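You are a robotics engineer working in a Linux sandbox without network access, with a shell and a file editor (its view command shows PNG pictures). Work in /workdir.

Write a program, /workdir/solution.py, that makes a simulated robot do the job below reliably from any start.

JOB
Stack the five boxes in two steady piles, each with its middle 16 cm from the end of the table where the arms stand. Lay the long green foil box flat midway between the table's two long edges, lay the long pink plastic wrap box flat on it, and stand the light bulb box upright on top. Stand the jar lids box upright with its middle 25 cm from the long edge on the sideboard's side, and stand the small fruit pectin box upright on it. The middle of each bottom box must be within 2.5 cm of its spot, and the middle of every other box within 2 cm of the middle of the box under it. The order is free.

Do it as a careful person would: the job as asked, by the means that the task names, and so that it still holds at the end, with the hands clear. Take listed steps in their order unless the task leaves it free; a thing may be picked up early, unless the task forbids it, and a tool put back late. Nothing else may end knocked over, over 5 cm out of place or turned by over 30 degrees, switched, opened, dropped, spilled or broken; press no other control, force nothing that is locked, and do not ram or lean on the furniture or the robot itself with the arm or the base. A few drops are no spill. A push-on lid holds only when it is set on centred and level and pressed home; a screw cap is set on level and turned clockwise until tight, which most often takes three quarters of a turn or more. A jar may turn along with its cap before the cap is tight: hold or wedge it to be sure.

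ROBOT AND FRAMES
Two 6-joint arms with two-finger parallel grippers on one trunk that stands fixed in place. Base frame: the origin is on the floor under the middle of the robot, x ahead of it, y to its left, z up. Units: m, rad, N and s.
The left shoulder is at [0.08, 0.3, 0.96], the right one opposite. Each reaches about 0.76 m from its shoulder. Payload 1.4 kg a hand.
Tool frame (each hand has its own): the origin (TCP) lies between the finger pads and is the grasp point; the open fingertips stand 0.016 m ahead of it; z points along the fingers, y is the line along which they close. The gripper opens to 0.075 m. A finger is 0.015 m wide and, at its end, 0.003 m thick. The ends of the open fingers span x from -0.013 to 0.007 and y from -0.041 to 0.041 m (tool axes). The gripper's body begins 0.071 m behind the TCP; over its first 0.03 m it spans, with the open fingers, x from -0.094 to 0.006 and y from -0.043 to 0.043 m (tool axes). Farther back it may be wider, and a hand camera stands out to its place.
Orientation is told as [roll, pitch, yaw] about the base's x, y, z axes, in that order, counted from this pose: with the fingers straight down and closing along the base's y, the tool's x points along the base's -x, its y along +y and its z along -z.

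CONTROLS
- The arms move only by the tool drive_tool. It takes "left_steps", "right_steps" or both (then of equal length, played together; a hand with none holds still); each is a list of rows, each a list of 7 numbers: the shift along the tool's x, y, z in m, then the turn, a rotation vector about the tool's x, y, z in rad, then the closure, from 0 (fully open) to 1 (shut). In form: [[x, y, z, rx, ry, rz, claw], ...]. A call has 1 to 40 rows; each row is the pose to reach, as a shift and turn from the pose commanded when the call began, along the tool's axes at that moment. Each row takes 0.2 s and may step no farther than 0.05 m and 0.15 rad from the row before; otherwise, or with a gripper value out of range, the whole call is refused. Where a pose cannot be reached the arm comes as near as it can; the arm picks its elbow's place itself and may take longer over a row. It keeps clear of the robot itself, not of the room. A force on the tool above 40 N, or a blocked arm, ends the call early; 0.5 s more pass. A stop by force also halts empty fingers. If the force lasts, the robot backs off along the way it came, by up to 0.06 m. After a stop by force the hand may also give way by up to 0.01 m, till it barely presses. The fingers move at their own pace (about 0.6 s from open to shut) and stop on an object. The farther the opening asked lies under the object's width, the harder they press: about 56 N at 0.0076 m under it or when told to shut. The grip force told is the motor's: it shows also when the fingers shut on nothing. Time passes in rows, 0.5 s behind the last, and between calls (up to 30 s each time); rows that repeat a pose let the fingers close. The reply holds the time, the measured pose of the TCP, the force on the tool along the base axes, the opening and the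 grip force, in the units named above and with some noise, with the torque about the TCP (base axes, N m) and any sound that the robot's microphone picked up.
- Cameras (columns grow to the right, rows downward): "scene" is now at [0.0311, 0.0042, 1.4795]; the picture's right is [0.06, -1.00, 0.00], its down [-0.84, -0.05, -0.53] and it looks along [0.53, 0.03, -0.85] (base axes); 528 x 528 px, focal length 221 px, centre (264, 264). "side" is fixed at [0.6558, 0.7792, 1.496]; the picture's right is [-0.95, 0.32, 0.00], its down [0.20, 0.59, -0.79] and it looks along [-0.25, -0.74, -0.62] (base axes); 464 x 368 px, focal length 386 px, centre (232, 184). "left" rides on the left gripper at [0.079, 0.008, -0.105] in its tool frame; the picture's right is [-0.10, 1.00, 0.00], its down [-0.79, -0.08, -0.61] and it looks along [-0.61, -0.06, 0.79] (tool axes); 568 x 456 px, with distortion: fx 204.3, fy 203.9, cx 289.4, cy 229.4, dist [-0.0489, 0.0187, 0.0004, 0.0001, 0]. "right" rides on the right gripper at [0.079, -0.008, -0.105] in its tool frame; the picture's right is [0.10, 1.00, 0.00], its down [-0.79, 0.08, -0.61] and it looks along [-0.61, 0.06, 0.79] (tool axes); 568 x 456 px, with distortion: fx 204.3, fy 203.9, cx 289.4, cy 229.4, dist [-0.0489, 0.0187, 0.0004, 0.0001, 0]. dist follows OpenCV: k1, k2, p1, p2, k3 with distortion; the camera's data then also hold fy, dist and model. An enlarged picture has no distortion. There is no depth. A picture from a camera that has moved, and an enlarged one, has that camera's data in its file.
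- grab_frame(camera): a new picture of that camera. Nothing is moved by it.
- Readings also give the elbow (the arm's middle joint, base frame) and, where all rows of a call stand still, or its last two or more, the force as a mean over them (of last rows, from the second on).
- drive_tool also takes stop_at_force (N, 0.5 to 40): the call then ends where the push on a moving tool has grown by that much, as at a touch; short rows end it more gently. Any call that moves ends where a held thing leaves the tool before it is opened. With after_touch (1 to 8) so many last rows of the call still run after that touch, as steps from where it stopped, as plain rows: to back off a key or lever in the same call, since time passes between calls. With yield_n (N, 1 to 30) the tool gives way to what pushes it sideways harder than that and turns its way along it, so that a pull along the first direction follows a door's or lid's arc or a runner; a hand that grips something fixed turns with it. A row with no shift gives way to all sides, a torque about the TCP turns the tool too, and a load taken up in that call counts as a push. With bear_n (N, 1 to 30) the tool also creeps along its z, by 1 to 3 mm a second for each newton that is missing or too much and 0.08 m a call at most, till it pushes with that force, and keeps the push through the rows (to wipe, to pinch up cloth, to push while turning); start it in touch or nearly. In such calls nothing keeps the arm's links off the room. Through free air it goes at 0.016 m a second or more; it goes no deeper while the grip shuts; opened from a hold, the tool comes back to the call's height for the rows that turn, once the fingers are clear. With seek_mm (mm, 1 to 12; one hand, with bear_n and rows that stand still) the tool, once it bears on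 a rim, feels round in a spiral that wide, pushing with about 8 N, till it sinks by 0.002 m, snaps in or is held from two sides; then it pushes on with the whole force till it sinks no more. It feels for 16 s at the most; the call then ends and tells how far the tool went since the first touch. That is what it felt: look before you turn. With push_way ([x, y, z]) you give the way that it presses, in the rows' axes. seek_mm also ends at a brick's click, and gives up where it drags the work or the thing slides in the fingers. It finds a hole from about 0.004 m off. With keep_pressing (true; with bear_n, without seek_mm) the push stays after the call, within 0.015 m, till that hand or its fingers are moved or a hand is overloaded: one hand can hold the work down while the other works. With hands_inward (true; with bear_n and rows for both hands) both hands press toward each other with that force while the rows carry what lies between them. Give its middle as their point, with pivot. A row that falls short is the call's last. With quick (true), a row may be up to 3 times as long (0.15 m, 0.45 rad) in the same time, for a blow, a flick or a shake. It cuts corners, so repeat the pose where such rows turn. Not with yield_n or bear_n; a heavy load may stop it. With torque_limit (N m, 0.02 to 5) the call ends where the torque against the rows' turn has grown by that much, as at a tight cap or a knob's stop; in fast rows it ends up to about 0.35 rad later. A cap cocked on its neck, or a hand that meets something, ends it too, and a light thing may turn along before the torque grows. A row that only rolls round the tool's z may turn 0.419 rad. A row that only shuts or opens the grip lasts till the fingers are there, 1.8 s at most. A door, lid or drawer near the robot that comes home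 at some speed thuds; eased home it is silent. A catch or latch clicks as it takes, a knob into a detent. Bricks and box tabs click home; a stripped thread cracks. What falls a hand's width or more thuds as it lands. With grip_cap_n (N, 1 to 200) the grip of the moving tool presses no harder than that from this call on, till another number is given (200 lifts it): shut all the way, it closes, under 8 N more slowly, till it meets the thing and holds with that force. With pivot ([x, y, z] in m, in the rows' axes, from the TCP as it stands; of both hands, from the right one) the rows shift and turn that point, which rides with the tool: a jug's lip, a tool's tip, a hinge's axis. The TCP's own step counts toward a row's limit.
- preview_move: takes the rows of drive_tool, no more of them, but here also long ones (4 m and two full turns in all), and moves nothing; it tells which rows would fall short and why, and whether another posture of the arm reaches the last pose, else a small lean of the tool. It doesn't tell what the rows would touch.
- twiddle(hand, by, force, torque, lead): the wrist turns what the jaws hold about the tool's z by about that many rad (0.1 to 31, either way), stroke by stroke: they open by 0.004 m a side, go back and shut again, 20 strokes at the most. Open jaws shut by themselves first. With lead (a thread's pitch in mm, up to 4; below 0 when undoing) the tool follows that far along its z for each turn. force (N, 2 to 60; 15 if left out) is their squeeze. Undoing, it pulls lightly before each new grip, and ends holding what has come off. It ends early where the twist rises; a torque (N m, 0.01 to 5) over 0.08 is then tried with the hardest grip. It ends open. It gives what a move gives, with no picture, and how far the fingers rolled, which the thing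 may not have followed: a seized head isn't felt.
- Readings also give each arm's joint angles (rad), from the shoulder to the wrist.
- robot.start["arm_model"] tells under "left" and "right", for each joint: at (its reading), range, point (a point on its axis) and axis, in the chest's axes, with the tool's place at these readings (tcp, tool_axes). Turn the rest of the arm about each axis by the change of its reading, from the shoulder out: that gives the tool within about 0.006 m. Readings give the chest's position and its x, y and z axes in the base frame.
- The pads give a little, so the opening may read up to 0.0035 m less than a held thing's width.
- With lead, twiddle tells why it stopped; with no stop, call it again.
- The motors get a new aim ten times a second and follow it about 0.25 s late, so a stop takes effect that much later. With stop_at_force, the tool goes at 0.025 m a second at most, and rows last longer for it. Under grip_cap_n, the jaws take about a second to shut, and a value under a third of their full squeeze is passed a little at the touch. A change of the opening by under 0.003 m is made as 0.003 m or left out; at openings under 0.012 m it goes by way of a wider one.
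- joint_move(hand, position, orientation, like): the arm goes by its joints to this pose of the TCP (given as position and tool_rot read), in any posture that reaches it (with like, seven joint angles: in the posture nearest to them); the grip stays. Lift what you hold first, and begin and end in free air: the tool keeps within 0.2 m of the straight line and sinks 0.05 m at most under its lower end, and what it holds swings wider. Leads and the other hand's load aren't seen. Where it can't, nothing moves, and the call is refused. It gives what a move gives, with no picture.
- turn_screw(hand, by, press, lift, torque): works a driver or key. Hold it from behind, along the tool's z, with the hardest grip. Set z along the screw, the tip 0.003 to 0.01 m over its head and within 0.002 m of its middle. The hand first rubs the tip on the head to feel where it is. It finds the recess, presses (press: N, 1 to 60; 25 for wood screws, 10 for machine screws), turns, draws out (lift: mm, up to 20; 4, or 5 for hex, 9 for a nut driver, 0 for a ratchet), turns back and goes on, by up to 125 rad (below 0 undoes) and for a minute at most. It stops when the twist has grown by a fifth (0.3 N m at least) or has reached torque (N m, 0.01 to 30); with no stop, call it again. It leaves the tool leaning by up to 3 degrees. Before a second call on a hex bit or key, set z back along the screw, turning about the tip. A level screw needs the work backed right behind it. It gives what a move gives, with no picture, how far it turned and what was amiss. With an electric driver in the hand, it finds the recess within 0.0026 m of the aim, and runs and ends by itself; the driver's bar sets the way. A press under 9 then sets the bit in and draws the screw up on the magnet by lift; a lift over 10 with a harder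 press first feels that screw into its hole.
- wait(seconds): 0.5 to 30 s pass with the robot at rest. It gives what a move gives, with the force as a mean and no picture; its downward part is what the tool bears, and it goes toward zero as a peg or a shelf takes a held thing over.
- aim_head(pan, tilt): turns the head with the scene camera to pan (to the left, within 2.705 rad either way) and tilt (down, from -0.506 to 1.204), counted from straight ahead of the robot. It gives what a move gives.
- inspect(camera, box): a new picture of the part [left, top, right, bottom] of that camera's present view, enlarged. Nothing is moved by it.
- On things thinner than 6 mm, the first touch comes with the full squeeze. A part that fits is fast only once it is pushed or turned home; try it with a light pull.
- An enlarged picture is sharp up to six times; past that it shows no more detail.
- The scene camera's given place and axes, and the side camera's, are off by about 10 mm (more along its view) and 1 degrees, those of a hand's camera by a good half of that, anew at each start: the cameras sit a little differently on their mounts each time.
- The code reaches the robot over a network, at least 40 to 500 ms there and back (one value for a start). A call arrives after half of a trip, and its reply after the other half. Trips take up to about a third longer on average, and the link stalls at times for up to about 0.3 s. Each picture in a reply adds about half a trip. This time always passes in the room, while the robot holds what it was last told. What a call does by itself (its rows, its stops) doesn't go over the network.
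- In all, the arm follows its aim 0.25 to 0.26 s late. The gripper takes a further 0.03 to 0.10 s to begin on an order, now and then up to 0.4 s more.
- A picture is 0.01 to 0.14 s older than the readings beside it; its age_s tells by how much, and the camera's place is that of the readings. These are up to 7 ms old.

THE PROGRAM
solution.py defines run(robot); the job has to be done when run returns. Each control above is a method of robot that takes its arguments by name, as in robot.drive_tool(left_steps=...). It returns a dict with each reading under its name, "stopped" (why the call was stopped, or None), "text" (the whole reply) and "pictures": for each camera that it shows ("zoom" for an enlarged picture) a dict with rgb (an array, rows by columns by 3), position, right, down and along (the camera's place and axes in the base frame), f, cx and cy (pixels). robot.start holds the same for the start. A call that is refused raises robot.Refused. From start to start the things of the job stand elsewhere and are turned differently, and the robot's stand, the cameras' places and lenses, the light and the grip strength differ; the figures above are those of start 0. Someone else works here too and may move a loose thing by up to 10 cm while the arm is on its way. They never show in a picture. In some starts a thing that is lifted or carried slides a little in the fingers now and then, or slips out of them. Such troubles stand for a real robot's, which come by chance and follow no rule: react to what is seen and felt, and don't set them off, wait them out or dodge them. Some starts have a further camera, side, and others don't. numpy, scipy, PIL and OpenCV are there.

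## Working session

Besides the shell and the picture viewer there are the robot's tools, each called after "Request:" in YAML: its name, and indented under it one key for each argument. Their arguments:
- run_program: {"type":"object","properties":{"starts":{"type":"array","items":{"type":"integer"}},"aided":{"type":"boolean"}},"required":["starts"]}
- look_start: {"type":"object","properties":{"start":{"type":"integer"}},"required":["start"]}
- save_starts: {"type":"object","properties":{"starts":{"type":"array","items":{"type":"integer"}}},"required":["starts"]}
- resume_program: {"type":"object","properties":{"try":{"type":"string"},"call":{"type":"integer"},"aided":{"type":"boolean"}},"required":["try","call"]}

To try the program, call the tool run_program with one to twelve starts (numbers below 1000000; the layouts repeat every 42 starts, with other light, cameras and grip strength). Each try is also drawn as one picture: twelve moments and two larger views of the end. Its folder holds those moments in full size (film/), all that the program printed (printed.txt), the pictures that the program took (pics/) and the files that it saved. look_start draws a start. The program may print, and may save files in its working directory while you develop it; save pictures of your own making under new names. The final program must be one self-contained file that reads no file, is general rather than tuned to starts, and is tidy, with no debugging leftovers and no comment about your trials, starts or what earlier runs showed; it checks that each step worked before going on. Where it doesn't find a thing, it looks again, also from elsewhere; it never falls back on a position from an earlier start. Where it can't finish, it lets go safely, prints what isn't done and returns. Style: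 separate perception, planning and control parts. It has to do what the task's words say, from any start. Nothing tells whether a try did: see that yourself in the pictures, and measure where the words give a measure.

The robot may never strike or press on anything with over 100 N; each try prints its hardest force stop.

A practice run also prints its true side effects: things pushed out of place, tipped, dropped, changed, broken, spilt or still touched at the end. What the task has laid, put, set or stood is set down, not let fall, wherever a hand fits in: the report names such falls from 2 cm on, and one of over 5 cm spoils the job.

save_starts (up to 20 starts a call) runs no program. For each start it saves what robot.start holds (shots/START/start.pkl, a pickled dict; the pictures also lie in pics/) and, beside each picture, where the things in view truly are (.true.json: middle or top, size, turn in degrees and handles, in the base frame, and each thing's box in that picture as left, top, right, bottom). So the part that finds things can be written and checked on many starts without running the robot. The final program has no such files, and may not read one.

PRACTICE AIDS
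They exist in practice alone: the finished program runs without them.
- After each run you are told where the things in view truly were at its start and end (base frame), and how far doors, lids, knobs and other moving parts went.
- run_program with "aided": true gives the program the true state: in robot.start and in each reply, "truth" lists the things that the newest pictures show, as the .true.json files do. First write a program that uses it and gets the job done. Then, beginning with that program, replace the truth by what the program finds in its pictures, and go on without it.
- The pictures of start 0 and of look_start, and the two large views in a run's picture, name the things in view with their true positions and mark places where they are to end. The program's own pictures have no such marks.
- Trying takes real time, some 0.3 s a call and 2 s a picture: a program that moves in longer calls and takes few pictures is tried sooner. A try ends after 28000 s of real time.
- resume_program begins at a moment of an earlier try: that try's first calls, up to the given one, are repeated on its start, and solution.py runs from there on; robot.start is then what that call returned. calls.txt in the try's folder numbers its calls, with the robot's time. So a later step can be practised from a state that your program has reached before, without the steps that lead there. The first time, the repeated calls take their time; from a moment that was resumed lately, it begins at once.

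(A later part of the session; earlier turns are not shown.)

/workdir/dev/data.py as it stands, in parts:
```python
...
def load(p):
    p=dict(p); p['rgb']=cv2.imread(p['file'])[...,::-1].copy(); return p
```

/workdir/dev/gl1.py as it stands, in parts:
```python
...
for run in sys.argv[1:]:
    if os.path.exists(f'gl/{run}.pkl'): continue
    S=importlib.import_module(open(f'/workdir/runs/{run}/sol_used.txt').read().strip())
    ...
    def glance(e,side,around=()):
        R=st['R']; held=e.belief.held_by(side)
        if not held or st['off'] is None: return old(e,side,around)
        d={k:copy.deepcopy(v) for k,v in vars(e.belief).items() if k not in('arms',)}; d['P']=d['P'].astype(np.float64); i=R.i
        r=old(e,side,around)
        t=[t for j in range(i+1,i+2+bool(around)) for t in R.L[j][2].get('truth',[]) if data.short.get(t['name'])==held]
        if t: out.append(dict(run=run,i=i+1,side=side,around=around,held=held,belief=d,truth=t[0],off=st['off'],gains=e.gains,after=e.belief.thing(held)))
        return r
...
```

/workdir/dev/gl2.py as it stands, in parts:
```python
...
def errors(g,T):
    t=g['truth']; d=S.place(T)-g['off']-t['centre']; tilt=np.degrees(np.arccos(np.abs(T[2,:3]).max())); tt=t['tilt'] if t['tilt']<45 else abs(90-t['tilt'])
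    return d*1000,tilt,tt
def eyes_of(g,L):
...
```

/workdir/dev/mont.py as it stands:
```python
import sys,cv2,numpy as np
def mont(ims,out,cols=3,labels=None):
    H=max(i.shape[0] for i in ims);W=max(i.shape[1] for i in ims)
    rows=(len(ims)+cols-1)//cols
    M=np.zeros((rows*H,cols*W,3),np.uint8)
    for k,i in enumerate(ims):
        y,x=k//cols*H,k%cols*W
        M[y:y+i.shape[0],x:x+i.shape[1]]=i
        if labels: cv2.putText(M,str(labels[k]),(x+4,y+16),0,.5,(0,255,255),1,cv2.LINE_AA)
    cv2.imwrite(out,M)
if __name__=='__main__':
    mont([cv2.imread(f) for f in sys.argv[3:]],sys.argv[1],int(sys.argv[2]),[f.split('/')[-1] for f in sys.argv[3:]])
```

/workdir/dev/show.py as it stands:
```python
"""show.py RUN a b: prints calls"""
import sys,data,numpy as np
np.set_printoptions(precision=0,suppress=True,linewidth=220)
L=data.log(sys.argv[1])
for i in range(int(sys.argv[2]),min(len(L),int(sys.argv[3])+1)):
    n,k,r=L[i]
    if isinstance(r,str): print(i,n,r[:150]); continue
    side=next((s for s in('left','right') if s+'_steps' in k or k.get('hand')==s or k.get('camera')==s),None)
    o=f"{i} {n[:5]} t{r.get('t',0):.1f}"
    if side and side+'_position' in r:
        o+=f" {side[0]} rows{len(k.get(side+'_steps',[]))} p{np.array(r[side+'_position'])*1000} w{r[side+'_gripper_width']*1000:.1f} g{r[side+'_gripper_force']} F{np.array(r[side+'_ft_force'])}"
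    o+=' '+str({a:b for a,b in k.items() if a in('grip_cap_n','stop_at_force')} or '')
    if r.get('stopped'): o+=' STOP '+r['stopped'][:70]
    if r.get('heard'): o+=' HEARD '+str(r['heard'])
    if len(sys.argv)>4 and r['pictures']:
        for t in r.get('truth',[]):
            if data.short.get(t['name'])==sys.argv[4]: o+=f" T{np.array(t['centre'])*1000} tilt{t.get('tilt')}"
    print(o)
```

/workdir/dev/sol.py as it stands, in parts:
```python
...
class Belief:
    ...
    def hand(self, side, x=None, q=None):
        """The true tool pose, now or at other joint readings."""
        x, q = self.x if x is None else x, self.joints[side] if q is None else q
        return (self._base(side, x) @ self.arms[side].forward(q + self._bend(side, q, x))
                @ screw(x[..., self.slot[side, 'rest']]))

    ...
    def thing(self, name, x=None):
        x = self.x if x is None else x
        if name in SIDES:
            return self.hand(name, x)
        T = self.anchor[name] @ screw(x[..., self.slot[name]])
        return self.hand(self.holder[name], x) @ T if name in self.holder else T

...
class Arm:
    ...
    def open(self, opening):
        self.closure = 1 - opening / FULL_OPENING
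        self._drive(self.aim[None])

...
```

Request:
run_program:
  starts: [68,75,76,77,78,79,80,81,82,83,84,85]
  aided: true

```text
start 68: the program ran to its end; ended at 531 s after 298 calls; force stops 0; side effects: none; picture: runs/024_start68/film.png
truly, at the start (base frame, m): box of aluminum foil middle [0.652, -0.098, 0.788], turned 94.0 degrees; box of plastic wrap middle [0.581, 0.049, 0.785], turned 90.0 degrees; box of light bulbs middle [0.609, 0.371, 0.817], turned 90.0 degrees; box of jar lids middle [0.524, -0.308, 0.805], turned 90.0 degrees; box of fruit pectin middle [0.442, -0.245, 0.81], turned 180.0 degrees
truly, at the end (base frame, m): box of aluminum foil middle [0.56, 0.052, 0.785], turned 90.0 degrees; box of plastic wrap middle [0.561, 0.051, 0.835], turned 90.0 degrees; box of light bulbs middle [0.562, 0.05, 0.917], turned 0.0 degrees; box of jar lids middle [0.556, -0.181, 0.805], turned 180.0 degrees; box of fruit pectin middle [0.555, -0.18, 0.9], turned -180.0 degrees
[dev] cloth {'foil': 'right'} 0.0
[dev] cloth {'wrap': 'left'} 0.0
[dev] cloth {'bulbs': 'left'} 0.0
Both piles stand.
[dev] real 577s cpu 79s sim 530s calls 298 pics 142

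start 75: the program ran to its end; ended at 407 s after 259 calls; force stops 0; side effects: none; picture: runs/024_start75/film.png
truly, at the start (base frame, m): box of aluminum foil middle [0.447, -0.092, 0.787], turned 91.0 degrees; box of plastic wrap middle [0.442, 0.043, 0.785], turned 90.0 degrees; box of light bulbs middle [0.495, 0.428, 0.817], turned 90.0 degrees; box of jar lids middle [0.376, -0.242, 0.805], turned 90.0 degrees; box of fruit pectin middle [0.336, -0.347, 0.81], turned -180.0 degrees; woven placemat middle [0.769, -0.25, 0.762], its own corners [[0.984, -0.408, 0.763], [0.987, -0.107, 0.763], [0.564, -0.099, 0.762], [0.561, -0.399, 0.763]], 100% lying open; woven placemat middle [0.769, 0.35, 0.762], its own corners [[0.984, 0.192, 0.762], [0.987, 0.492, 0.762], [0.564, 0.501, 0.762], [0.561, 0.201, 0.764]], 100% lying open
truly, at the end (base frame, m): box of aluminum foil middle [0.443, 0.053, 0.785], turned 90.0 degrees; box of plastic wrap middle [0.444, 0.052, 0.835], turned 91.0 degrees; box of light bulbs middle [0.444, 0.051, 0.917], turned 1.0 degrees; box of jar lids middle [0.461, -0.18, 0.805], turned 0.0 degrees; box of fruit pectin middle [0.461, -0.18, 0.9], turned -180.0 degrees
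[dev] cloth {'foil': 'right'} 0.64
[dev] cloth {'wrap': 'left'} 0.0
Both piles stand.
[dev] real 473s cpu 68s sim 407s calls 259 pics 126

start 76: the program ran to its end; ended at 484 s after 302 calls; force stops 0; side effects: none; picture: runs/024_start76/film.png
truly, at the start (base frame, m): box of aluminum foil middle [0.642, -0.018, 0.785], turned 95.0 degrees; box of plastic wrap middle [0.515, 0.114, 0.785], turned 90.0 degrees; box of light bulbs middle [0.584, 0.394, 0.817], turned 90.0 degrees; box of jar lids middle [0.562, -0.282, 0.805], turned 90.0 degrees; box of fruit pectin middle [0.444, -0.097, 0.81], turned 180.0 degrees
truly, at the end (base frame, m): box of aluminum foil middle [0.561, 0.099, 0.785], turned 90.0 degrees; box of plastic wrap middle [0.561, 0.1, 0.835], turned 90.0 degrees; box of light bulbs middle [0.561, 0.099, 0.917], turned 0.0 degrees; box of jar lids middle [0.56, -0.13, 0.805], turned -180.0 degrees; box of fruit pectin middle [0.561, -0.13, 0.9], turned -179.0 degrees
[dev] cloth {'foil': 'right'} 0.0
Planning anew: the bulbs box has been moved.
Both piles stand.
[dev] real 542s cpu 75s sim 484s calls 302 pics 143

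start 77: the program ran to its end; ended at 481 s after 236 calls; force stops 0; side effects: none; picture: runs/024_start77/film.png
truly, at the start (base frame, m): box of aluminum foil middle [0.585, -0.034, 0.785], turned 90.0 degrees; box of plastic wrap middle [0.533, 0.161, 0.785], turned 90.0 degrees; box of light bulbs middle [0.509, 0.416, 0.817], turned 90.0 degrees; box of jar lids middle [0.376, -0.228, 0.805], turned 90.0 degrees; box of fruit pectin middle [0.33, -0.353, 0.81], turned 180.0 degrees; woven placemat middle [0.769, -0.25, 0.762], its own corners [[0.984, -0.408, 0.763], [0.987, -0.107, 0.763], [0.564, -0.099, 0.762], [0.561, -0.399, 0.763]], 100% lying open; woven placemat middle [0.769, 0.35, 0.762], its own corners [[0.984, 0.192, 0.762], [0.987, 0.492, 0.762], [0.564, 0.501, 0.762], [0.561, 0.201, 0.764]], 100% lying open
truly, at the end (base frame, m): box of aluminum foil middle [0.46, 0.052, 0.785], turned 90.0 degrees; box of plastic wrap middle [0.461, 0.053, 0.835], turned 90.0 degrees; box of light bulbs middle [0.46, 0.053, 0.917], turned 0.0 degrees; box of jar lids middle [0.46, -0.181, 0.805], turned 0.0 degrees; box of fruit pectin middle [0.458, -0.181, 0.9], turned -180.0 degrees
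[dev] cloth {'foil': 'right'} 0.0
[dev] cloth {'wrap': 'left'} 0.0
[dev] cloth {'bulbs': 'left'} 0.0
Both piles stand.
[dev] real 481s cpu 59s sim 479s calls 236 pics 111

start 78: the program ran to its end; ended at 548 s after 261 calls; force stops 0; side effects: none; picture: runs/024_start78/film.png
truly, at the start (base frame, m): box of aluminum foil middle [0.477, 0.034, 0.785], turned 90.0 degrees; dining table top [1.2, 0.15, 0.76], turned 90.0 degrees; box of plastic wrap middle [0.578, 0.242, 0.785], turned 90.0 degrees; box of light bulbs middle [0.495, 0.512, 0.817], turned 90.0 degrees; box of jar lids middle [0.432, -0.264, 0.805], turned 90.0 degrees; box of fruit pectin middle [0.396, -0.089, 0.81], turned 180.0 degrees
truly, at the end (base frame, m): box of aluminum foil middle [0.509, 0.151, 0.785], turned 90.0 degrees; box of plastic wrap middle [0.51, 0.151, 0.835], turned 90.0 degrees; box of light bulbs middle [0.508, 0.151, 0.917], turned 0.0 degrees; box of jar lids middle [0.511, -0.078, 0.805], turned 0.0 degrees; box of fruit pectin middle [0.512, -0.078, 0.9], turned -180.0 degrees
[dev] cloth {'foil': 'left'} 0.0
[dev] cloth {'wrap': 'left'} 0.0
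Planning anew: the pectin box has slid too far in the fingers.
Both piles stand.
[dev] real 518s cpu 64s sim 546s calls 261 pics 122

start 79: the program ran to its end; ended at 372 s after 227 calls; force stops 0; side effects: none; picture: runs/024_start79/film.png
truly, at the start (base frame, m): box of aluminum foil middle [0.476, -0.076, 0.786], turned 91.0 degrees; box of plastic wrap middle [0.556, 0.138, 0.785], turned 90.0 degrees; box of light bulbs middle [0.444, 0.299, 0.817], turned 90.0 degrees; box of jar lids middle [0.42, -0.262, 0.805], turned 90.0 degrees; box of fruit pectin middle [0.395, -0.178, 0.81], turned 180.0 degrees
truly, at the end (base frame, m): box of aluminum foil middle [0.511, 0.05, 0.785], turned 90.0 degrees; box of plastic wrap middle [0.51, 0.05, 0.835], turned 90.0 degrees; box of light bulbs middle [0.51, 0.05, 0.917], turned 179.0 degrees; box of jar lids middle [0.511, -0.179, 0.805], turned 180.0 degrees; box of fruit pectin middle [0.503, -0.182, 0.9], turned 179.0 degrees
[dev] cloth {'foil': 'left'} 0.0
Both piles stand.
[dev] real 448s cpu 59s sim 372s calls 227 pics 104

start 80: the program ran to its end; ended at 390 s after 232 calls; force stops 0; side effects: none; picture: runs/024_start80/film.png
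truly, at the start (base frame, m): box of aluminum foil middle [0.631, -0.038, 0.787], turned 86.0 degrees; box of plastic wrap middle [0.654, 0.178, 0.785], turned 90.0 degrees; box of light bulbs middle [0.441, 0.441, 0.817], turned 90.0 degrees; box of jar lids middle [0.435, -0.25, 0.805], turned 90.0 degrees; box of fruit pectin middle [0.389, -0.088, 0.81], turned -180.0 degrees; woven placemat middle [0.817, -0.199, 0.762], its own corners [[1.034, -0.352, 0.763], [1.03, -0.052, 0.763], [0.612, -0.05, 0.762], [0.611, -0.35, 0.763]], 100% lying open
truly, at the end (base frame, m): box of aluminum foil middle [0.513, 0.102, 0.785], turned 90.0 degrees; box of plastic wrap middle [0.513, 0.1, 0.835], turned 90.0 degrees; box of light bulbs middle [0.513, 0.101, 0.917], turned 0.0 degrees; box of jar lids middle [0.51, -0.128, 0.805], turned 0.0 degrees; box of fruit pectin middle [0.51, -0.129, 0.9], turned -180.0 degrees
[dev] cloth {'foil': 'right'} 0.0
Both piles stand.
[dev] real 489s cpu 73s sim 390s calls 232 pics 112

start 81: the program ran to its end; ended at 560 s after 319 calls; force stops 0; side effects: none; picture: runs/024_start81/film.png
truly, at the start (base frame, m): box of aluminum foil middle [0.579, -0.044, 0.788], turned 87.0 degrees; box of plastic wrap middle [0.555, 0.159, 0.785], turned 90.0 degrees; box of light bulbs middle [0.443, 0.384, 0.817], turned 90.0 degrees; box of jar lids middle [0.449, -0.268, 0.805], turned 90.0 degrees; box of fruit pectin middle [0.332, -0.15, 0.81], turned -180.0 degrees; woven placemat middle [0.768, -0.198, 0.762], its own corners [[0.984, -0.352, 0.763], [0.981, -0.052, 0.763], [0.564, -0.048, 0.761], [0.561, -0.348, 0.763]], 100% lying open; woven placemat middle [0.769, 0.4, 0.762],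 its own corners [[0.984, 0.242, 0.762], [0.987, 0.542, 0.762], [0.564, 0.551, 0.762], [0.561, 0.251, 0.764]], 100% lying open
truly, at the end (base frame, m): box of aluminum foil middle [0.459, 0.101, 0.785], turned 90.0 degrees; box of plastic wrap middle [0.461, 0.101, 0.835], turned 90.0 degrees; box of light bulbs middle [0.461, 0.1, 0.917], turned 0.0 degrees; box of jar lids middle [0.46, -0.128, 0.805], turned 0.0 degrees; box of fruit pectin middle [0.458, -0.128, 0.9], turned -179.0 degrees
[dev] cloth {'foil': 'right'} 0.0
Planning anew: the foil box has slid too far in the fingers.
[dev] cloth {'foil': 'right'} 0.0
[dev] cloth {'wrap': 'left'} 0.0
Planning anew: the bulbs box has slid too far in the fingers.
Both piles stand.
[dev] real 629s cpu 83s sim 559s calls 319 pics 150

start 82: the program ran to its end; ended at 476 s after 286 calls; force stops 0; side effects: none; picture: runs/024_start82/film.png
truly, at the start (base frame, m): box of aluminum foil middle [0.526, -0.02, 0.785], turned 90.0 degrees; dining table top [1.2, 0.1, 0.76], turned 90.0 degrees; box of plastic wrap middle [0.592, 0.182, 0.785], turned 90.0 degrees; box of light bulbs middle [0.547, 0.475, 0.817], turned 90.0 degrees; box of jar lids middle [0.578, -0.198, 0.805], turned 90.0 degrees; box of fruit pectin middle [0.416, -0.303, 0.81], turned 180.0 degrees
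truly, at the end (base frame, m): box of aluminum foil middle [0.51, 0.098, 0.785], turned 90.0 degrees; box of plastic wrap middle [0.512, 0.097, 0.835], turned 90.0 degrees; box of light bulbs middle [0.517, 0.095, 0.917], turned 1.0 degrees; box of jar lids middle [0.51, -0.131, 0.805], turned 0.0 degrees; box of fruit pectin middle [0.508, -0.132, 0.9], turned -179.0 degrees
[dev] cloth {'foil': 'left'} 0.0
Planning anew: the wrap box has slid too far in the fingers.
Planning anew: the right hand has no way to where it should go.
[dev] cloth {'lids': 'right'} 0.0
[dev] cloth {'bulbs': 'left'} 0.0
Both piles stand.
[dev] real 510s cpu 69s sim 476s calls 286 pics 137

start 83: the program ran to its end; ended at 497 s after 291 calls; force stops 0; side effects: none; picture: runs/024_start83/film.png
truly, at the start (base frame, m): box of aluminum foil middle [0.519, -0.025, 0.785], turned 90.0 degrees; dining table top [1.25, 0.1, 0.76], turned 90.0 degrees; box of plastic wrap middle [0.612, 0.099, 0.785], turned 90.0 degrees; box of light bulbs middle [0.583, 0.455, 0.817], turned 90.0 degrees; box of jar lids middle [0.541, -0.193, 0.805], turned 90.0 degrees; box of fruit pectin middle [0.43, -0.29, 0.81], turned 180.0 degrees
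truly, at the end (base frame, m): box of aluminum foil middle [0.56, 0.101, 0.785], turned 90.0 degrees; box of plastic wrap middle [0.561, 0.101, 0.835], turned 90.0 degrees; box of light bulbs middle [0.561, 0.099, 0.917], turned 0.0 degrees; box of jar lids middle [0.56, -0.13, 0.805], turned 0.0 degrees; box of fruit pectin middle [0.556, -0.128, 0.9], turned -180.0 degrees
[dev] cloth {'foil': 'left'} 0.0
Both piles stand.
[dev] real 543s cpu 72s sim 496s calls 291 pics 137

start 84: the program ran to its end; ended at 388 s after 234 calls; force stops 0; side effects: none; picture: runs/024_start84/film.png
truly, at the start (base frame, m): box of aluminum foil middle [0.558, -0.115, 0.787], turned 90.0 degrees; box of plastic wrap middle [0.628, 0.208, 0.785], turned 90.0 degrees; box of light bulbs middle [0.514, 0.392, 0.817], turned 90.0 degrees; box of jar lids middle [0.483, -0.262, 0.805], turned 90.0 degrees; box of fruit pectin middle [0.554, -0.229, 0.81], turned 180.0 degrees
truly, at the end (base frame, m): box of aluminum foil middle [0.558, 0.1, 0.785], turned 90.0 degrees; box of plastic wrap middle [0.558, 0.101, 0.835], turned 90.0 degrees; box of light bulbs middle [0.556, 0.101, 0.917], turned 1.0 degrees; box of jar lids middle [0.56, -0.13, 0.805], turned 180.0 degrees; box of fruit pectin middle [0.559, -0.13, 0.9], turned 180.0 degrees
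[dev] cloth {'foil': 'right'} 0.0
[dev] cloth {'wrap': 'left'} 0.0
Both piles stand.
[dev] real 453s cpu 59s sim 387s calls 234 pics 110

start 85: the program ran to its end; ended at 438 s after 246 calls; force stops 0; side effects: none; picture: runs/024_start85/film.png
truly, at the start (base frame, m): box of aluminum foil middle [0.495, -0.021, 0.785], turned 91.0 degrees; box of plastic wrap middle [0.507, 0.175, 0.785], turned 90.0 degrees; box of light bulbs middle [0.489, 0.409, 0.817], turned 90.0 degrees; box of jar lids middle [0.559, -0.187, 0.805], turned 90.0 degrees; box of fruit pectin middle [0.439, -0.218, 0.81], turned 180.0 degrees; woven placemat middle [0.819, -0.2, 0.762], its own corners [[1.034, -0.358, 0.763], [1.037, -0.057, 0.763], [0.615, -0.049, 0.762], [0.611, -0.349, 0.763]], 100% lying open
truly, at the end (base frame, m): box of aluminum foil middle [0.511, 0.099, 0.785], turned 90.0 degrees; box of plastic wrap middle [0.511, 0.099, 0.835], turned 90.0 degrees; box of light bulbs middle [0.51, 0.098, 0.917], turned 0.0 degrees; box of jar lids middle [0.51, -0.129, 0.805], turned 0.0 degrees; box of fruit pectin middle [0.509, -0.13, 0.9], turned -180.0 degrees
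[dev] cloth {'foil': 'left'} 0.0
Planning anew: the bulbs box has been moved.
Both piles stand.
[dev] real 498s cpu 63s sim 438s calls 246 pics 114
```

```bash
cd /workdir/dev; export OMP_NUM_THREADS=1 OPENBLAS_NUM_THREADS=1; cat replay.py | head -70; python3 slides.py 024; python3 replay.py 024_start75 40 130 2>&1 | cut -c1-220 | head -130
```

```text
"""replay.py RUN [from to] [-i call,call]  re-runs the program on a logged try and prints beliefs against truth"""
import sys,importlib,os,numpy as np,cv2,data
from mont import mont
sys.path.insert(0,'/workdir/dev/vers')
np.set_printoptions(precision=0,suppress=True,linewidth=220)
class End(Exception): pass
class Replay:
    class Refused(Exception): pass
    def __init__(s,run,last):
        s.L=data.log(run); s.i=0; s.last=last; s.start=s.fill(s.L[0][2]); s.truth={}; s.div=False
    def fill(s,r):
        r=dict(r); r['pictures']={c:data.load(p) for c,p in r['pictures'].items()}; return r
    def __getattr__(s,name):
        def call(**kw):
            s.i+=1
            if s.i>=len(s.L) or s.i>s.last: raise End
            n,k,r=s.L[s.i]
            if n!=name: print('DIVERGED',s.i,n,name); raise End
            if isinstance(r,str): raise s.Refused(r)
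            if r['pictures']: s.truth={data.short[t['name']]:t for t in r.get('truth',[]) if t['name'] in data.short}
            if r.get('stopped') or r.get('heard'): print(s.i,'STOP',(r['stopped'] or '')[:110],r.get('heard'))
            return s.fill(r)
        return call
def draw(S,v,poses,scale=1):
    im=cv2.resize(np.clip(v.rgb[...,::-1],0,255).astype(np.uint8),None,fx=scale,fy=scale,interpolation=cv2.INTER_CUBIC)
    im[cv2.resize(v.valid,None,fx=scale,fy=scale)<.5,0]=140
    for n in poses:
        t=S.Trace(v,n,poses); d,s,seen=t.edges(v,2)
        for p,a,b,c in zip(t.pixels,d,s,seen):
            if np.abs(p).max()<2000: cv2.circle(im,tuple(int(v) for v in ((p+.5)*scale-.5)*8),11,(0,255,0) if b>0 and abs(a)<1.5 else (0,0,255) if c else (255,255,0),-1,cv2.LINE_AA,3)
    return im
def replay(run,first=0,last=10**6,show=(),module=None,quiet=False,hook=None):
    f=f'/workdir/runs/{run}/sol_used.txt'
    S=importlib.import_module(module or open(f).read().strip()); R=Replay(run,last); ims=[]; labels=[]; saved=[]
    def patch(cls,name,fn):
        old=getattr(cls,name); saved.append((cls,name,old)); setattr(cls,name,lambda *a,**k: fn(old,*a,**k))
    def observe(old,e,view,*a,**k):
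        pre=e.belief.expect(view.camera,e.belief.boxes())[0] if R.i in show and e.belief.boxes() else None
        sg=old(e,view,*a,**k); b=e.belief
        if hook: hook(S,R,e,view,sg)
        if R.i>=first and not quiet:
            o=[]
            for n,x in sg.items():
                if x.seen>40:
                    t=R.truth.get(n); T=b.thing(n); s=f"{n[0]}{'*' if n in b.holder else ''}{x.seen:.0f}/{x.share*100:.0f}"
                    if t and n!='table' and (n in b.holder or not x.good): s+=f"{(S.place(T)-t['centre'])*1000}t{np.degrees(np.arccos(min(1,T[2,2]))):.0f}/{t.get('tilt')}"
                    o.append(s)
            print(R.i,view.camera[0],' '.join(o))
        if R.i in show:
            ims.append(draw(S,view,{n:x.fitted for n,x in sg.items()} or pre or {})); labels.append(R.i)
        return sg
    patch(S.Eyes,'observe',observe)
    def carry(old,j,*a):
        m=a[-1]
        if R.i>=first and not quiet:
            T=j.belief.thing(m.name); G=S.inv(S.resting_frame(m.name,T)[0])@m.grasp
            print(f'== {R.i} {m.name} {m.side} tilt {np.degrees(np.arccos(-G[2,2])):.0f} off {G[0,3]*1000:.0f} open {m.opening*1000:.0f} cost {m.cost:.1f} from {S.place(T)*1000} to {S.place(m.target)*1000}')
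        return old(j,*a)
    patch(S.Job,'carry_out',carry)
    def feel(old,h,goal,*a,**k):
        r=old(h,goal,*a,**k)
        if R.i>=first and not quiet:
            n=h.belief.held_by(h.side); T=h.pose(); s=f'{R.i} feel miss {(S.place(T)-S.place(goal))*1000} {np.degrees(S.norm(S.rotvec(S.axes(T)@S.axes(goal).T))):.1f}deg F {np.array(R.L[R.i][2][h.side+"_ft_force"])}'
            if n: U=h.belief.thing(n); s+=f' gap {(S.bottom_of(n,U)-h.planner.layout().floor_under(n,U))*1000:.1f}'
            print(s)
        return r
    patch(S.Hand,'feel_towards',feel)
    def find(old,e,view,names,*a,**k):
        r=old(e,view,names,*a,**k)
        if names and R.i>=first and not quiet: print(R.i,'find',view.camera,list(names),a,list(k),'->',{n:S.place(e.belief.thing(n))*1000 for n in r})
024_start68 foil@94 t+11 [ 4. -4.  1.] tilt1 h28 F30.9 | lids@164 t+11 [ -1.  -2. -10.] tilt6 h14 F18.0 | bulbs@235 t+3 [ 5. 11. -5.] tilt12 h3 F8.7 | bulbs@241 t+16 [ 6.  2. -1.] tilt5 h14 F9.0 | bulbs@280 t+13 [ 0. -0. -8.] tilt3 h134 F12.8
024_start77 lids@140 t+12 [ 5. -2.  0.] tilt1 h26 F19.9
024_start78 foil@61 t+12 [-2. -5.  0.] tilt0 h25 F34.5 | lids@134 t+11 [ 3. -6. -4.] tilt3 h33 F24.1 | pectin@169 t+3 [  0.   1. -18.] tilt8 h1 F15.1 | bulbs@241 t+13 [4. 3. 2.] tilt0 h25 F11.6
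024_start79 foil@62 t+9 [ -8.  -5. -26.] tilt0 h0 F32.7 | lids@133 t+13 [-2. -5. -1.] tilt1 h17 F19.7 | pectin@167 t+7 [  2.   3. -19.] tilt9 h107 F14.5 | bulbs@207 t+10 [-3.  4. -5.] tilt1 h29 F7.4
024_start80 foil@59 t+11 [-1.  6. -2.] tilt1 h27 F29.6 | lids@136 t+8 [-5.  9.  2.] tilt0 h23 F19.6 | bulbs@206 t+11 [ 4.  5. -1.] tilt0 h25 F10.8
024_start81 wrap@64 t+16 [ 1.  1. -5.] tilt0 h0 F33.5 | foil@90 t+3 [ -3.  -1. -16.] tilt5 h3 F34.9 | foil@94 t+7 [-1. -3. -4.] tilt5 h2 F35.3 | foil@127 t+8 [ 1. -2. -7.] tilt2 h5 F31.6 | pectin@237 t+13 [-1.  1. -6.] tilt1 h123 F15.9 | bulbs@271 t+12 [ -0.  -0. -24.] tilt0 h0 F10.8
024_start82 wrap@95 t+7 [  5.   2. -27.] tilt1 h0 F34.5 | lids@185 t+13 [-0. -7.  1.] tilt1 h27 F17.7 | bulbs@264 t+15 [-7.  1.  7.] tilt1 h26 F10.9 | bulbs@267 t+20 [-2. -4. -2.] tilt0 h139 F11.2
024_start83 lids@163 t+10 [ 5. -7. -1.] tilt0 h26 F18.6
024_start85 foil@60 t+10 [-2. -4.  1.] tilt1 h22 F29.9 | lids@135 t+15 [ 4. -7. -1.] tilt1 h20 F19.2 | bulbs@221 t+11 [ 3.  6. -0.] tilt0 h25 F10.6
43 l w578/100 l123/100 f530/99
47 l w557/100 l43/100 f482/100
47 s w174/100 l180/96 f541/99
50 feel miss [-0. -1. -0.] 0.2deg F [ 2. -1. -0.]
51 l w401/100 f476/99
56 l f523/100 w*263/100[5. 2. 1.]t1/0
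56 s l178/100 f526/100 w*147/100[4. 2. 2.]t1/0
59 l f330/96 b115/80 w*251/100[4. 1. 0.]t0/0
59 s f216/100 w*272/100[ 4.  1. -0.]t0/0
61 l f310/100 b88/63 w*251/100[5. 1. 0.]t0/0
62 feel miss [0. 0. 5.] 0.3deg F [-5.  1.  1.] gap 1.4
66 l f295/100 b64/60 w*263/100[ 5.  1. -1.]t0/0
66 s f238/100 w*267/100[ 5.  1. -1.]t0/0
69 l f294/96 b58/67 w390/100
74 s t873/73 p240/98 l253/98 f190/95 b304/89 w187/95
75 s b433/100 w862/96
== 75 foil right tilt 20 off 0 open 75 cost 0.4 from [451. -92. 786.] to [464.  51. 785.]
80 r l722/100 f513/100 w403/88
83 r l332/100 f512/100 w348/90
83 s p127/58 l423/100 f225/100 w406/94
84 feel miss [3. 1. 3.] 0.6deg F [-5. -1.  1.]
85 r l93/100 f385/100 w311/91
90 r l117/100 w313/77 f*299/99[22.  1. -1.]t1/1
90 s p93/57 l436/100 w415/94 f*121/74[22.  1. -1.]t1/1
[dev] cloth {'foil': 'right'} 0.64
96 r b63/86 w446/81 f*298/99[23.  0. -2.]t1/1
96 s b256/100 w515/100 f*88/86[24.  0. -2.]t1/1
98 r b77/94 w436/95 f*291/98[23.  1. -2.]t0/0
100 feel miss [2. 2. 6.] 0.8deg F [2. 1. 2.] gap 2.4
104 r b48/90 w407/95 f*329/99[23. -0. -2.]t1/1
104 s b218/100 w509/100 f*88/86[24. -0. -2.]t1/1
107 r b48/48[ 5.  0. -0.]t1/0 w380/94 f394/100
112 s t873/77 p240/98 l253/98 b304/90 w187/91 f152/69
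113 s w862/96 f496/55[23.  0. -2.]t0/0
114 find scene ['foil'] (False,) [] -> {'foil': array([447.,  53., 785.])}
== 114 wrap left tilt 5 off 0 open 70 cost 0.6 from [455. 171. 784.] to [447.  53. 835.]
118 l b362/73 w548/100 f504/100
121 l b172/48[ 5. -0.  0.]t1/0 w537/100 f480/100
121 s w304/100 f376/100
122 feel miss [-2. -0. -1.] 0.2deg F [ 0. -1.  2.]
123 l w352/99 f410/100
128 l b108/82 f456/98 w*252/100[ 6.  0. -1.]t0/1
128 s f370/100 w*258/100[ 5.  0. -1.]t0/1
```

```bash
cd /workdir/dev; export OMP_NUM_THREADS=1 OPENBLAS_NUM_THREADS=1; python3 replay.py 024_start75 200 115 -i 83,85,90,96,104,113 2>&1 | tail -2; python3 show.py 024_start75 83 112 foil | cut -c1-200 | head -40
```

```text
[dev] cloth {'foil': 'right'} 0.64
83 inspe t0.0  T[447. -92. 787.] tilt1
84 drive t150.6 r rows11 p[452. -86. 796.] w75.0 g0.1 F[-5. -1.  1.] {'stop_at_force': 18}
85 grab_ t0.0  T[447. -92. 787.] tilt1
86 drive t154.1 r rows3 p[452. -86. 796.] w49.8 g9.4 F[-2. -0.  1.] {'grip_cap_n': 7}
87 drive t155.2 r rows3 p[452. -86. 796.] w48.9 g31.4 F[-3. -1.  2.] {'grip_cap_n': 35}
88 drive t157.6 r rows9 p[454. -86. 819.] w48.9 g31.6 F[ 1.  0. -5.] 
89 grab_ t0.0  T[448. -90. 809.] tilt1
90 inspe t0.0  T[449. -90. 809.] tilt1
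91 inspe t0.0  T[449. -90. 809.] tilt1
92 drive t161.9 r rows6 p[443. -79. 819.] w48.9 g31.6 F[ 4.  3. -3.] 
93 inspe t0.0  T[438. -86. 809.] tilt1
94 drive t164.9 r rows11 p[449.  58. 826.] w48.9 g31.6 F[ 2.  0. -1.] 
95 grab_ t0.0  T[446.  50. 814.] tilt1
96 inspe t0.0  T[446.  50. 814.] tilt1
97 drive t167.7 r rows6 p[444.  60. 811.] w48.9 g31.8 F[-1. -2.  0.] 
98 grab_ t0.0  T[441.  51. 799.] tilt0
99 drive t169.7 r rows4 p[444.  58. 806.] w48.9 g31.9 F[-1.  0. -1.] 
100 drive t171.3 r rows5 p[446.  61. 798.] w48.9 g30.9 F[2. 1. 2.] {'stop_at_force': 18}
101 drive t172.3 r rows2 p[446.  61. 797.] w48.9 g31.6 F[-5. -4.  2.] 
102 drive t173.3 r rows2 p[446.  61. 797.] w48.9 g31.5 F[-0. -1.  4.] 
103 grab_ t0.0  T[443.  53. 785.] tilt1
104 inspe t0.0  T[443.  53. 785.] tilt1
105 drive t175.1 r rows2 p[447.  59. 798.] w48.9 g31.2 F[-1. -0.  0.] 
106 drive t176.1 r rows1 p[447.  60. 798.] w75.0 g0.0 F[-3. -4. -0.] 
107 grab_ t0.0  T[443.  53. 785.] tilt0
108 drive t179.4 r rows11 p[428.  54. 838.] w75.0 g0.0 F[ 4.  3. -2.] 
109 drive t184.3 r rows21 p[ 454. -266. 1007.] w75.0 g0.0 F[3. 1. 0.] 
110 drive t189.1 r rows21 p[ 199. -521. 1041.] w75.0 g0.0 F[-2.  2. -2.] 
111 joint t189.8 r rows0 p[ 199. -521. 1041.] w75.0 g0.0 F[-0.  0.  0.] 
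112 inspe t0.0  T[443.  53. 785.] tilt0
```

View /workdir/v/m.png

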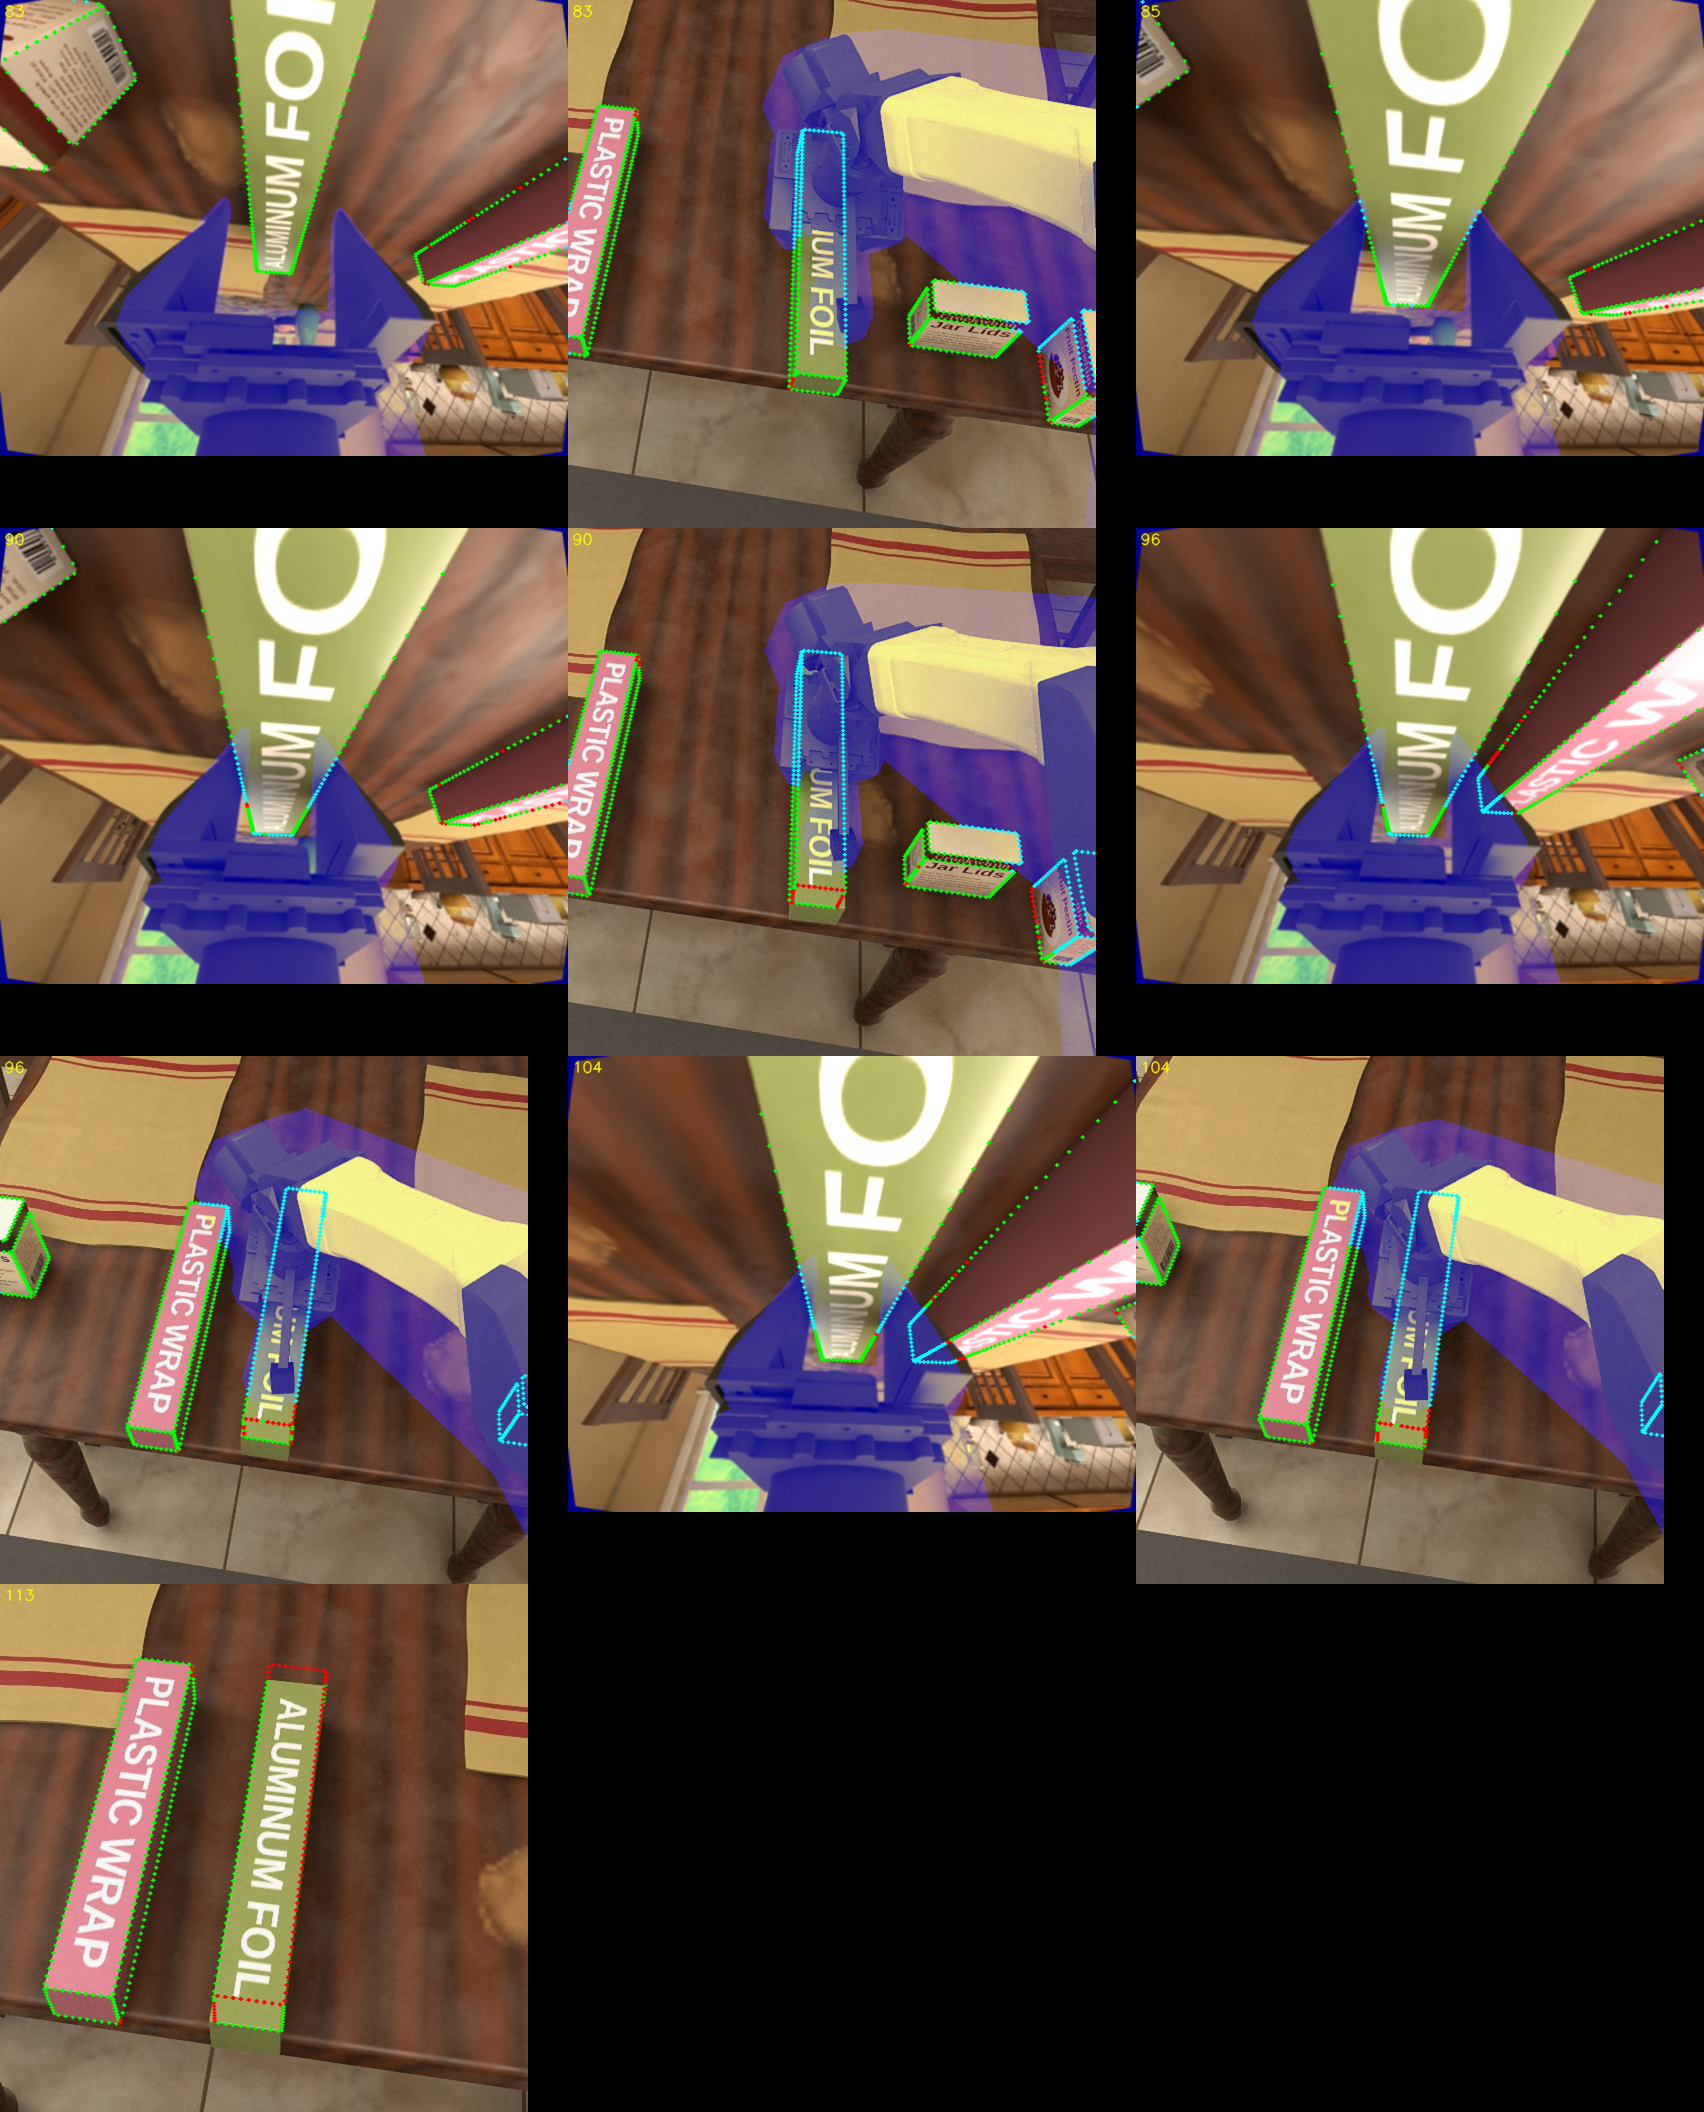

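```bash
cd /workdir/dev; export OMP_NUM_THREADS=1 OPENBLAS_NUM_THREADS=1; cat gl1.py; python3 gl1.py 024 2>&1 | tail -3; cat > gl6.py <<'E'
"""gl6.py run:call: prints every fit of one look"""
import sys,pickle,numpy as np,data
a=sys.argv[1:]; sys.argv=sys.argv[:1]
import gl2; S=gl2.S
np.set_printoptions(precision=0,suppress=True,linewidth=220)
for x in a:
    run,i=x.split(':'); run=run.replace('_','_start'); G=pickle.load(open(f'gl/{run}.pkl','rb')); g=min(G,key=lambda g:abs(g['i']-int(i))); e=gl2.eyes_of(g,data.log(run)); n=g['held']; print(x,g['i'],n,gl2.errors(g,e.belief.thing(n)))
    old=e._fit_held
    def fit(v,name,T,lee):
        s,U=old(v,name,T,lee); h=e.belief.hand(g['side']); d=lambda X:(gl2.errors(g,h@X)[0],round(gl2.errors(g,h@X)[1]))
        print('  ',v.camera,'tight' if np.isscalar(lee) else 'loose',*d(T),'->',*d(U),round(s.seen),round(s.share,2)); return s,U
    e._fit_held=fit; ob=e.observe
    def observe(v):
        print('  before observe',gl2.errors(g,e.belief.thing(n))); s=ob(v); print('  after',v.camera,round(s[n].seen),round(s[n].share,2),gl2.errors(g,e.belief.thing(n))); return s
    e.observe=observe; e.glance(g['side'],g['around'])
E
python3 gl6.py 024_75:89
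```

```text
"""gl1.py RUN...: saves the state at each look at a held box"""
import sys,io,os,contextlib,importlib,copy,pickle,numpy as np,replay,data
for run in sys.argv[1:]:
    if os.path.exists(f'gl/{run}.pkl'): continue
    S=importlib.import_module(open(f'/workdir/runs/{run}/sol_used.txt').read().strip())
    st={}; out=[]; old=S.Eyes.glance; oa=S.Belief.attach
    def hook(S,R,e,view,sg): st['R']=R
    def attach(b,name,side):
        t=st['R'].truth.get(name); st['off']=S.place(b.thing(name))-t['centre'] if t else None; return oa(b,name,side)
    def glance(e,side,around=()):
        R=st['R']; held=e.belief.held_by(side)
        if not held or st['off'] is None: return old(e,side,around)
        d={k:copy.deepcopy(v) for k,v in vars(e.belief).items() if k not in('arms',)}; d['P']=d['P'].astype(np.float64); i=R.i
        r=old(e,side,around)
        t=[t for j in range(i+1,i+2+bool(around)) for t in R.L[j][2].get('truth',[]) if data.short.get(t['name'])==held]
        if t: out.append(dict(run=run,i=i+1,side=side,around=around,held=held,belief=d,truth=t[0],off=st['off'],gains=e.gains,after=e.belief.thing(held)))
        return r
    S.Eyes.glance=glance; S.Belief.attach=attach
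    with contextlib.redirect_stdout(io.StringIO()): replay.replay(run,last=360,quiet=True,hook=hook)
    S.Eyes.glance=old; S.Belief.attach=oa
    pickle.dump(out,open(f'gl/{run}.pkl','wb')); print(run,len(out),flush=True)
    S=importlib.import_module(open(f'/workdir/runs/{run}/sol_used.txt').read().strip())
                              ~~~~^^^^^^^^^^^^^^^^^^^^^^^^^^^^^^^^^^^^^
FileNotFoundError: [Errno 2] No such file or directory: '/workdir/runs/024/sol_used.txt'Traceback (most recent call last):
  File "/workdir/dev/gl6.py", line 7, in <module>
    run,i=x.split(':'); run=run.replace('_','_start'); G=pickle.load(open(f'gl/{run}.pkl','rb')); g=min(G,key=lambda g:abs(g['i']-int(i))); e=gl2.eyes_of(g,data.log(run)); n=g['held']; print(x,g['i'],n,gl2.errors(g,e.belief.thing(n)))
                                                                     ~~~~^^^^^^^^^^^^^^^^^^^^^^
FileNotFoundError: [Errno 2] No such file or directory: 'gl/024_start75.pkl'
```

```bash
cd /workdir/dev; export OMP_NUM_THREADS=1 OPENBLAS_NUM_THREADS=1; R=($(ls ../runs | grep '^024_')); (python3 gl1.py ${R[@]:0:6} & python3 gl1.py ${R[@]:6} & wait) 2>&1 | tail -12; python3 gl6.py 024_75:89
```

```text
024_start80 25
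024_start68 30
024_start75 27
024_start81 30
024_start76 29
024_start82 26
024_start77 22
024_start83 30
024_start78 24
024_start84 23
024_start79 21
024_start85 22
024_75:89 89 foil (array([ 1., -0.,  1.]), np.float64(1.0354802626529216), 1)
   right tight [2. 0. 1.] 1 -> [2. 0. 0.] 1 329 0.75
   scene tight [2. 0. 1.] 1 -> [ 1. -0. -1.] 1 160 1.0
   right loose [2. 0. 1.] 1 -> [3. 0. 0.] 1 328 0.75
   scene loose [3. 0. 0.] 1 -> [ 2. -0. -2.] 1 156 1.0
   right loose [20.  0. 13.] 13 -> [20.  1.  1.] 1 298 1.0
   scene loose [20.  1.  1.] 1 -> [ 3. -1. -5.] 1 163 1.0
   right loose [19.  0.  5.] 7 -> [18.  1.  1.] 1 300 0.99
   scene loose [18.  1.  1.] 1 -> [ 3. -1. -5.] 1 163 1.0
   right loose [-0. -0.  9.] 13 -> [-1.  0.  1.] 1 335 0.75
   scene loose [-1.  0.  1.] 1 -> [ 1. -0. -1.] 1 152 1.0
   right loose [3. 0. 1.] 7 -> [2. 0. 0.] 1 329 0.75
   scene loose [2. 0. 0.] 1 -> [ 2. -0. -2.] 1 156 1.0
   right loose [-13.  -0.   5.] 10 -> [-13.  -0.   1.] 2 331 0.75
   scene loose [-13.  -0.   1.] 2 -> [ 0. -0.  2.] 1 145 1.0
  before observe (array([20.,  1.,  1.]), np.float64(1.4808762964727367), 1)
  after right 299 0.98 (array([19.,  1., -1.]), np.float64(0.7424749780141597), 1)
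  before observe (array([19.,  1., -1.]), np.float64(0.7424749780141597), 1)
  after scene 121 0.74 (array([19.,  0., -1.]), np.float64(1.0614107585540586), 1)
```

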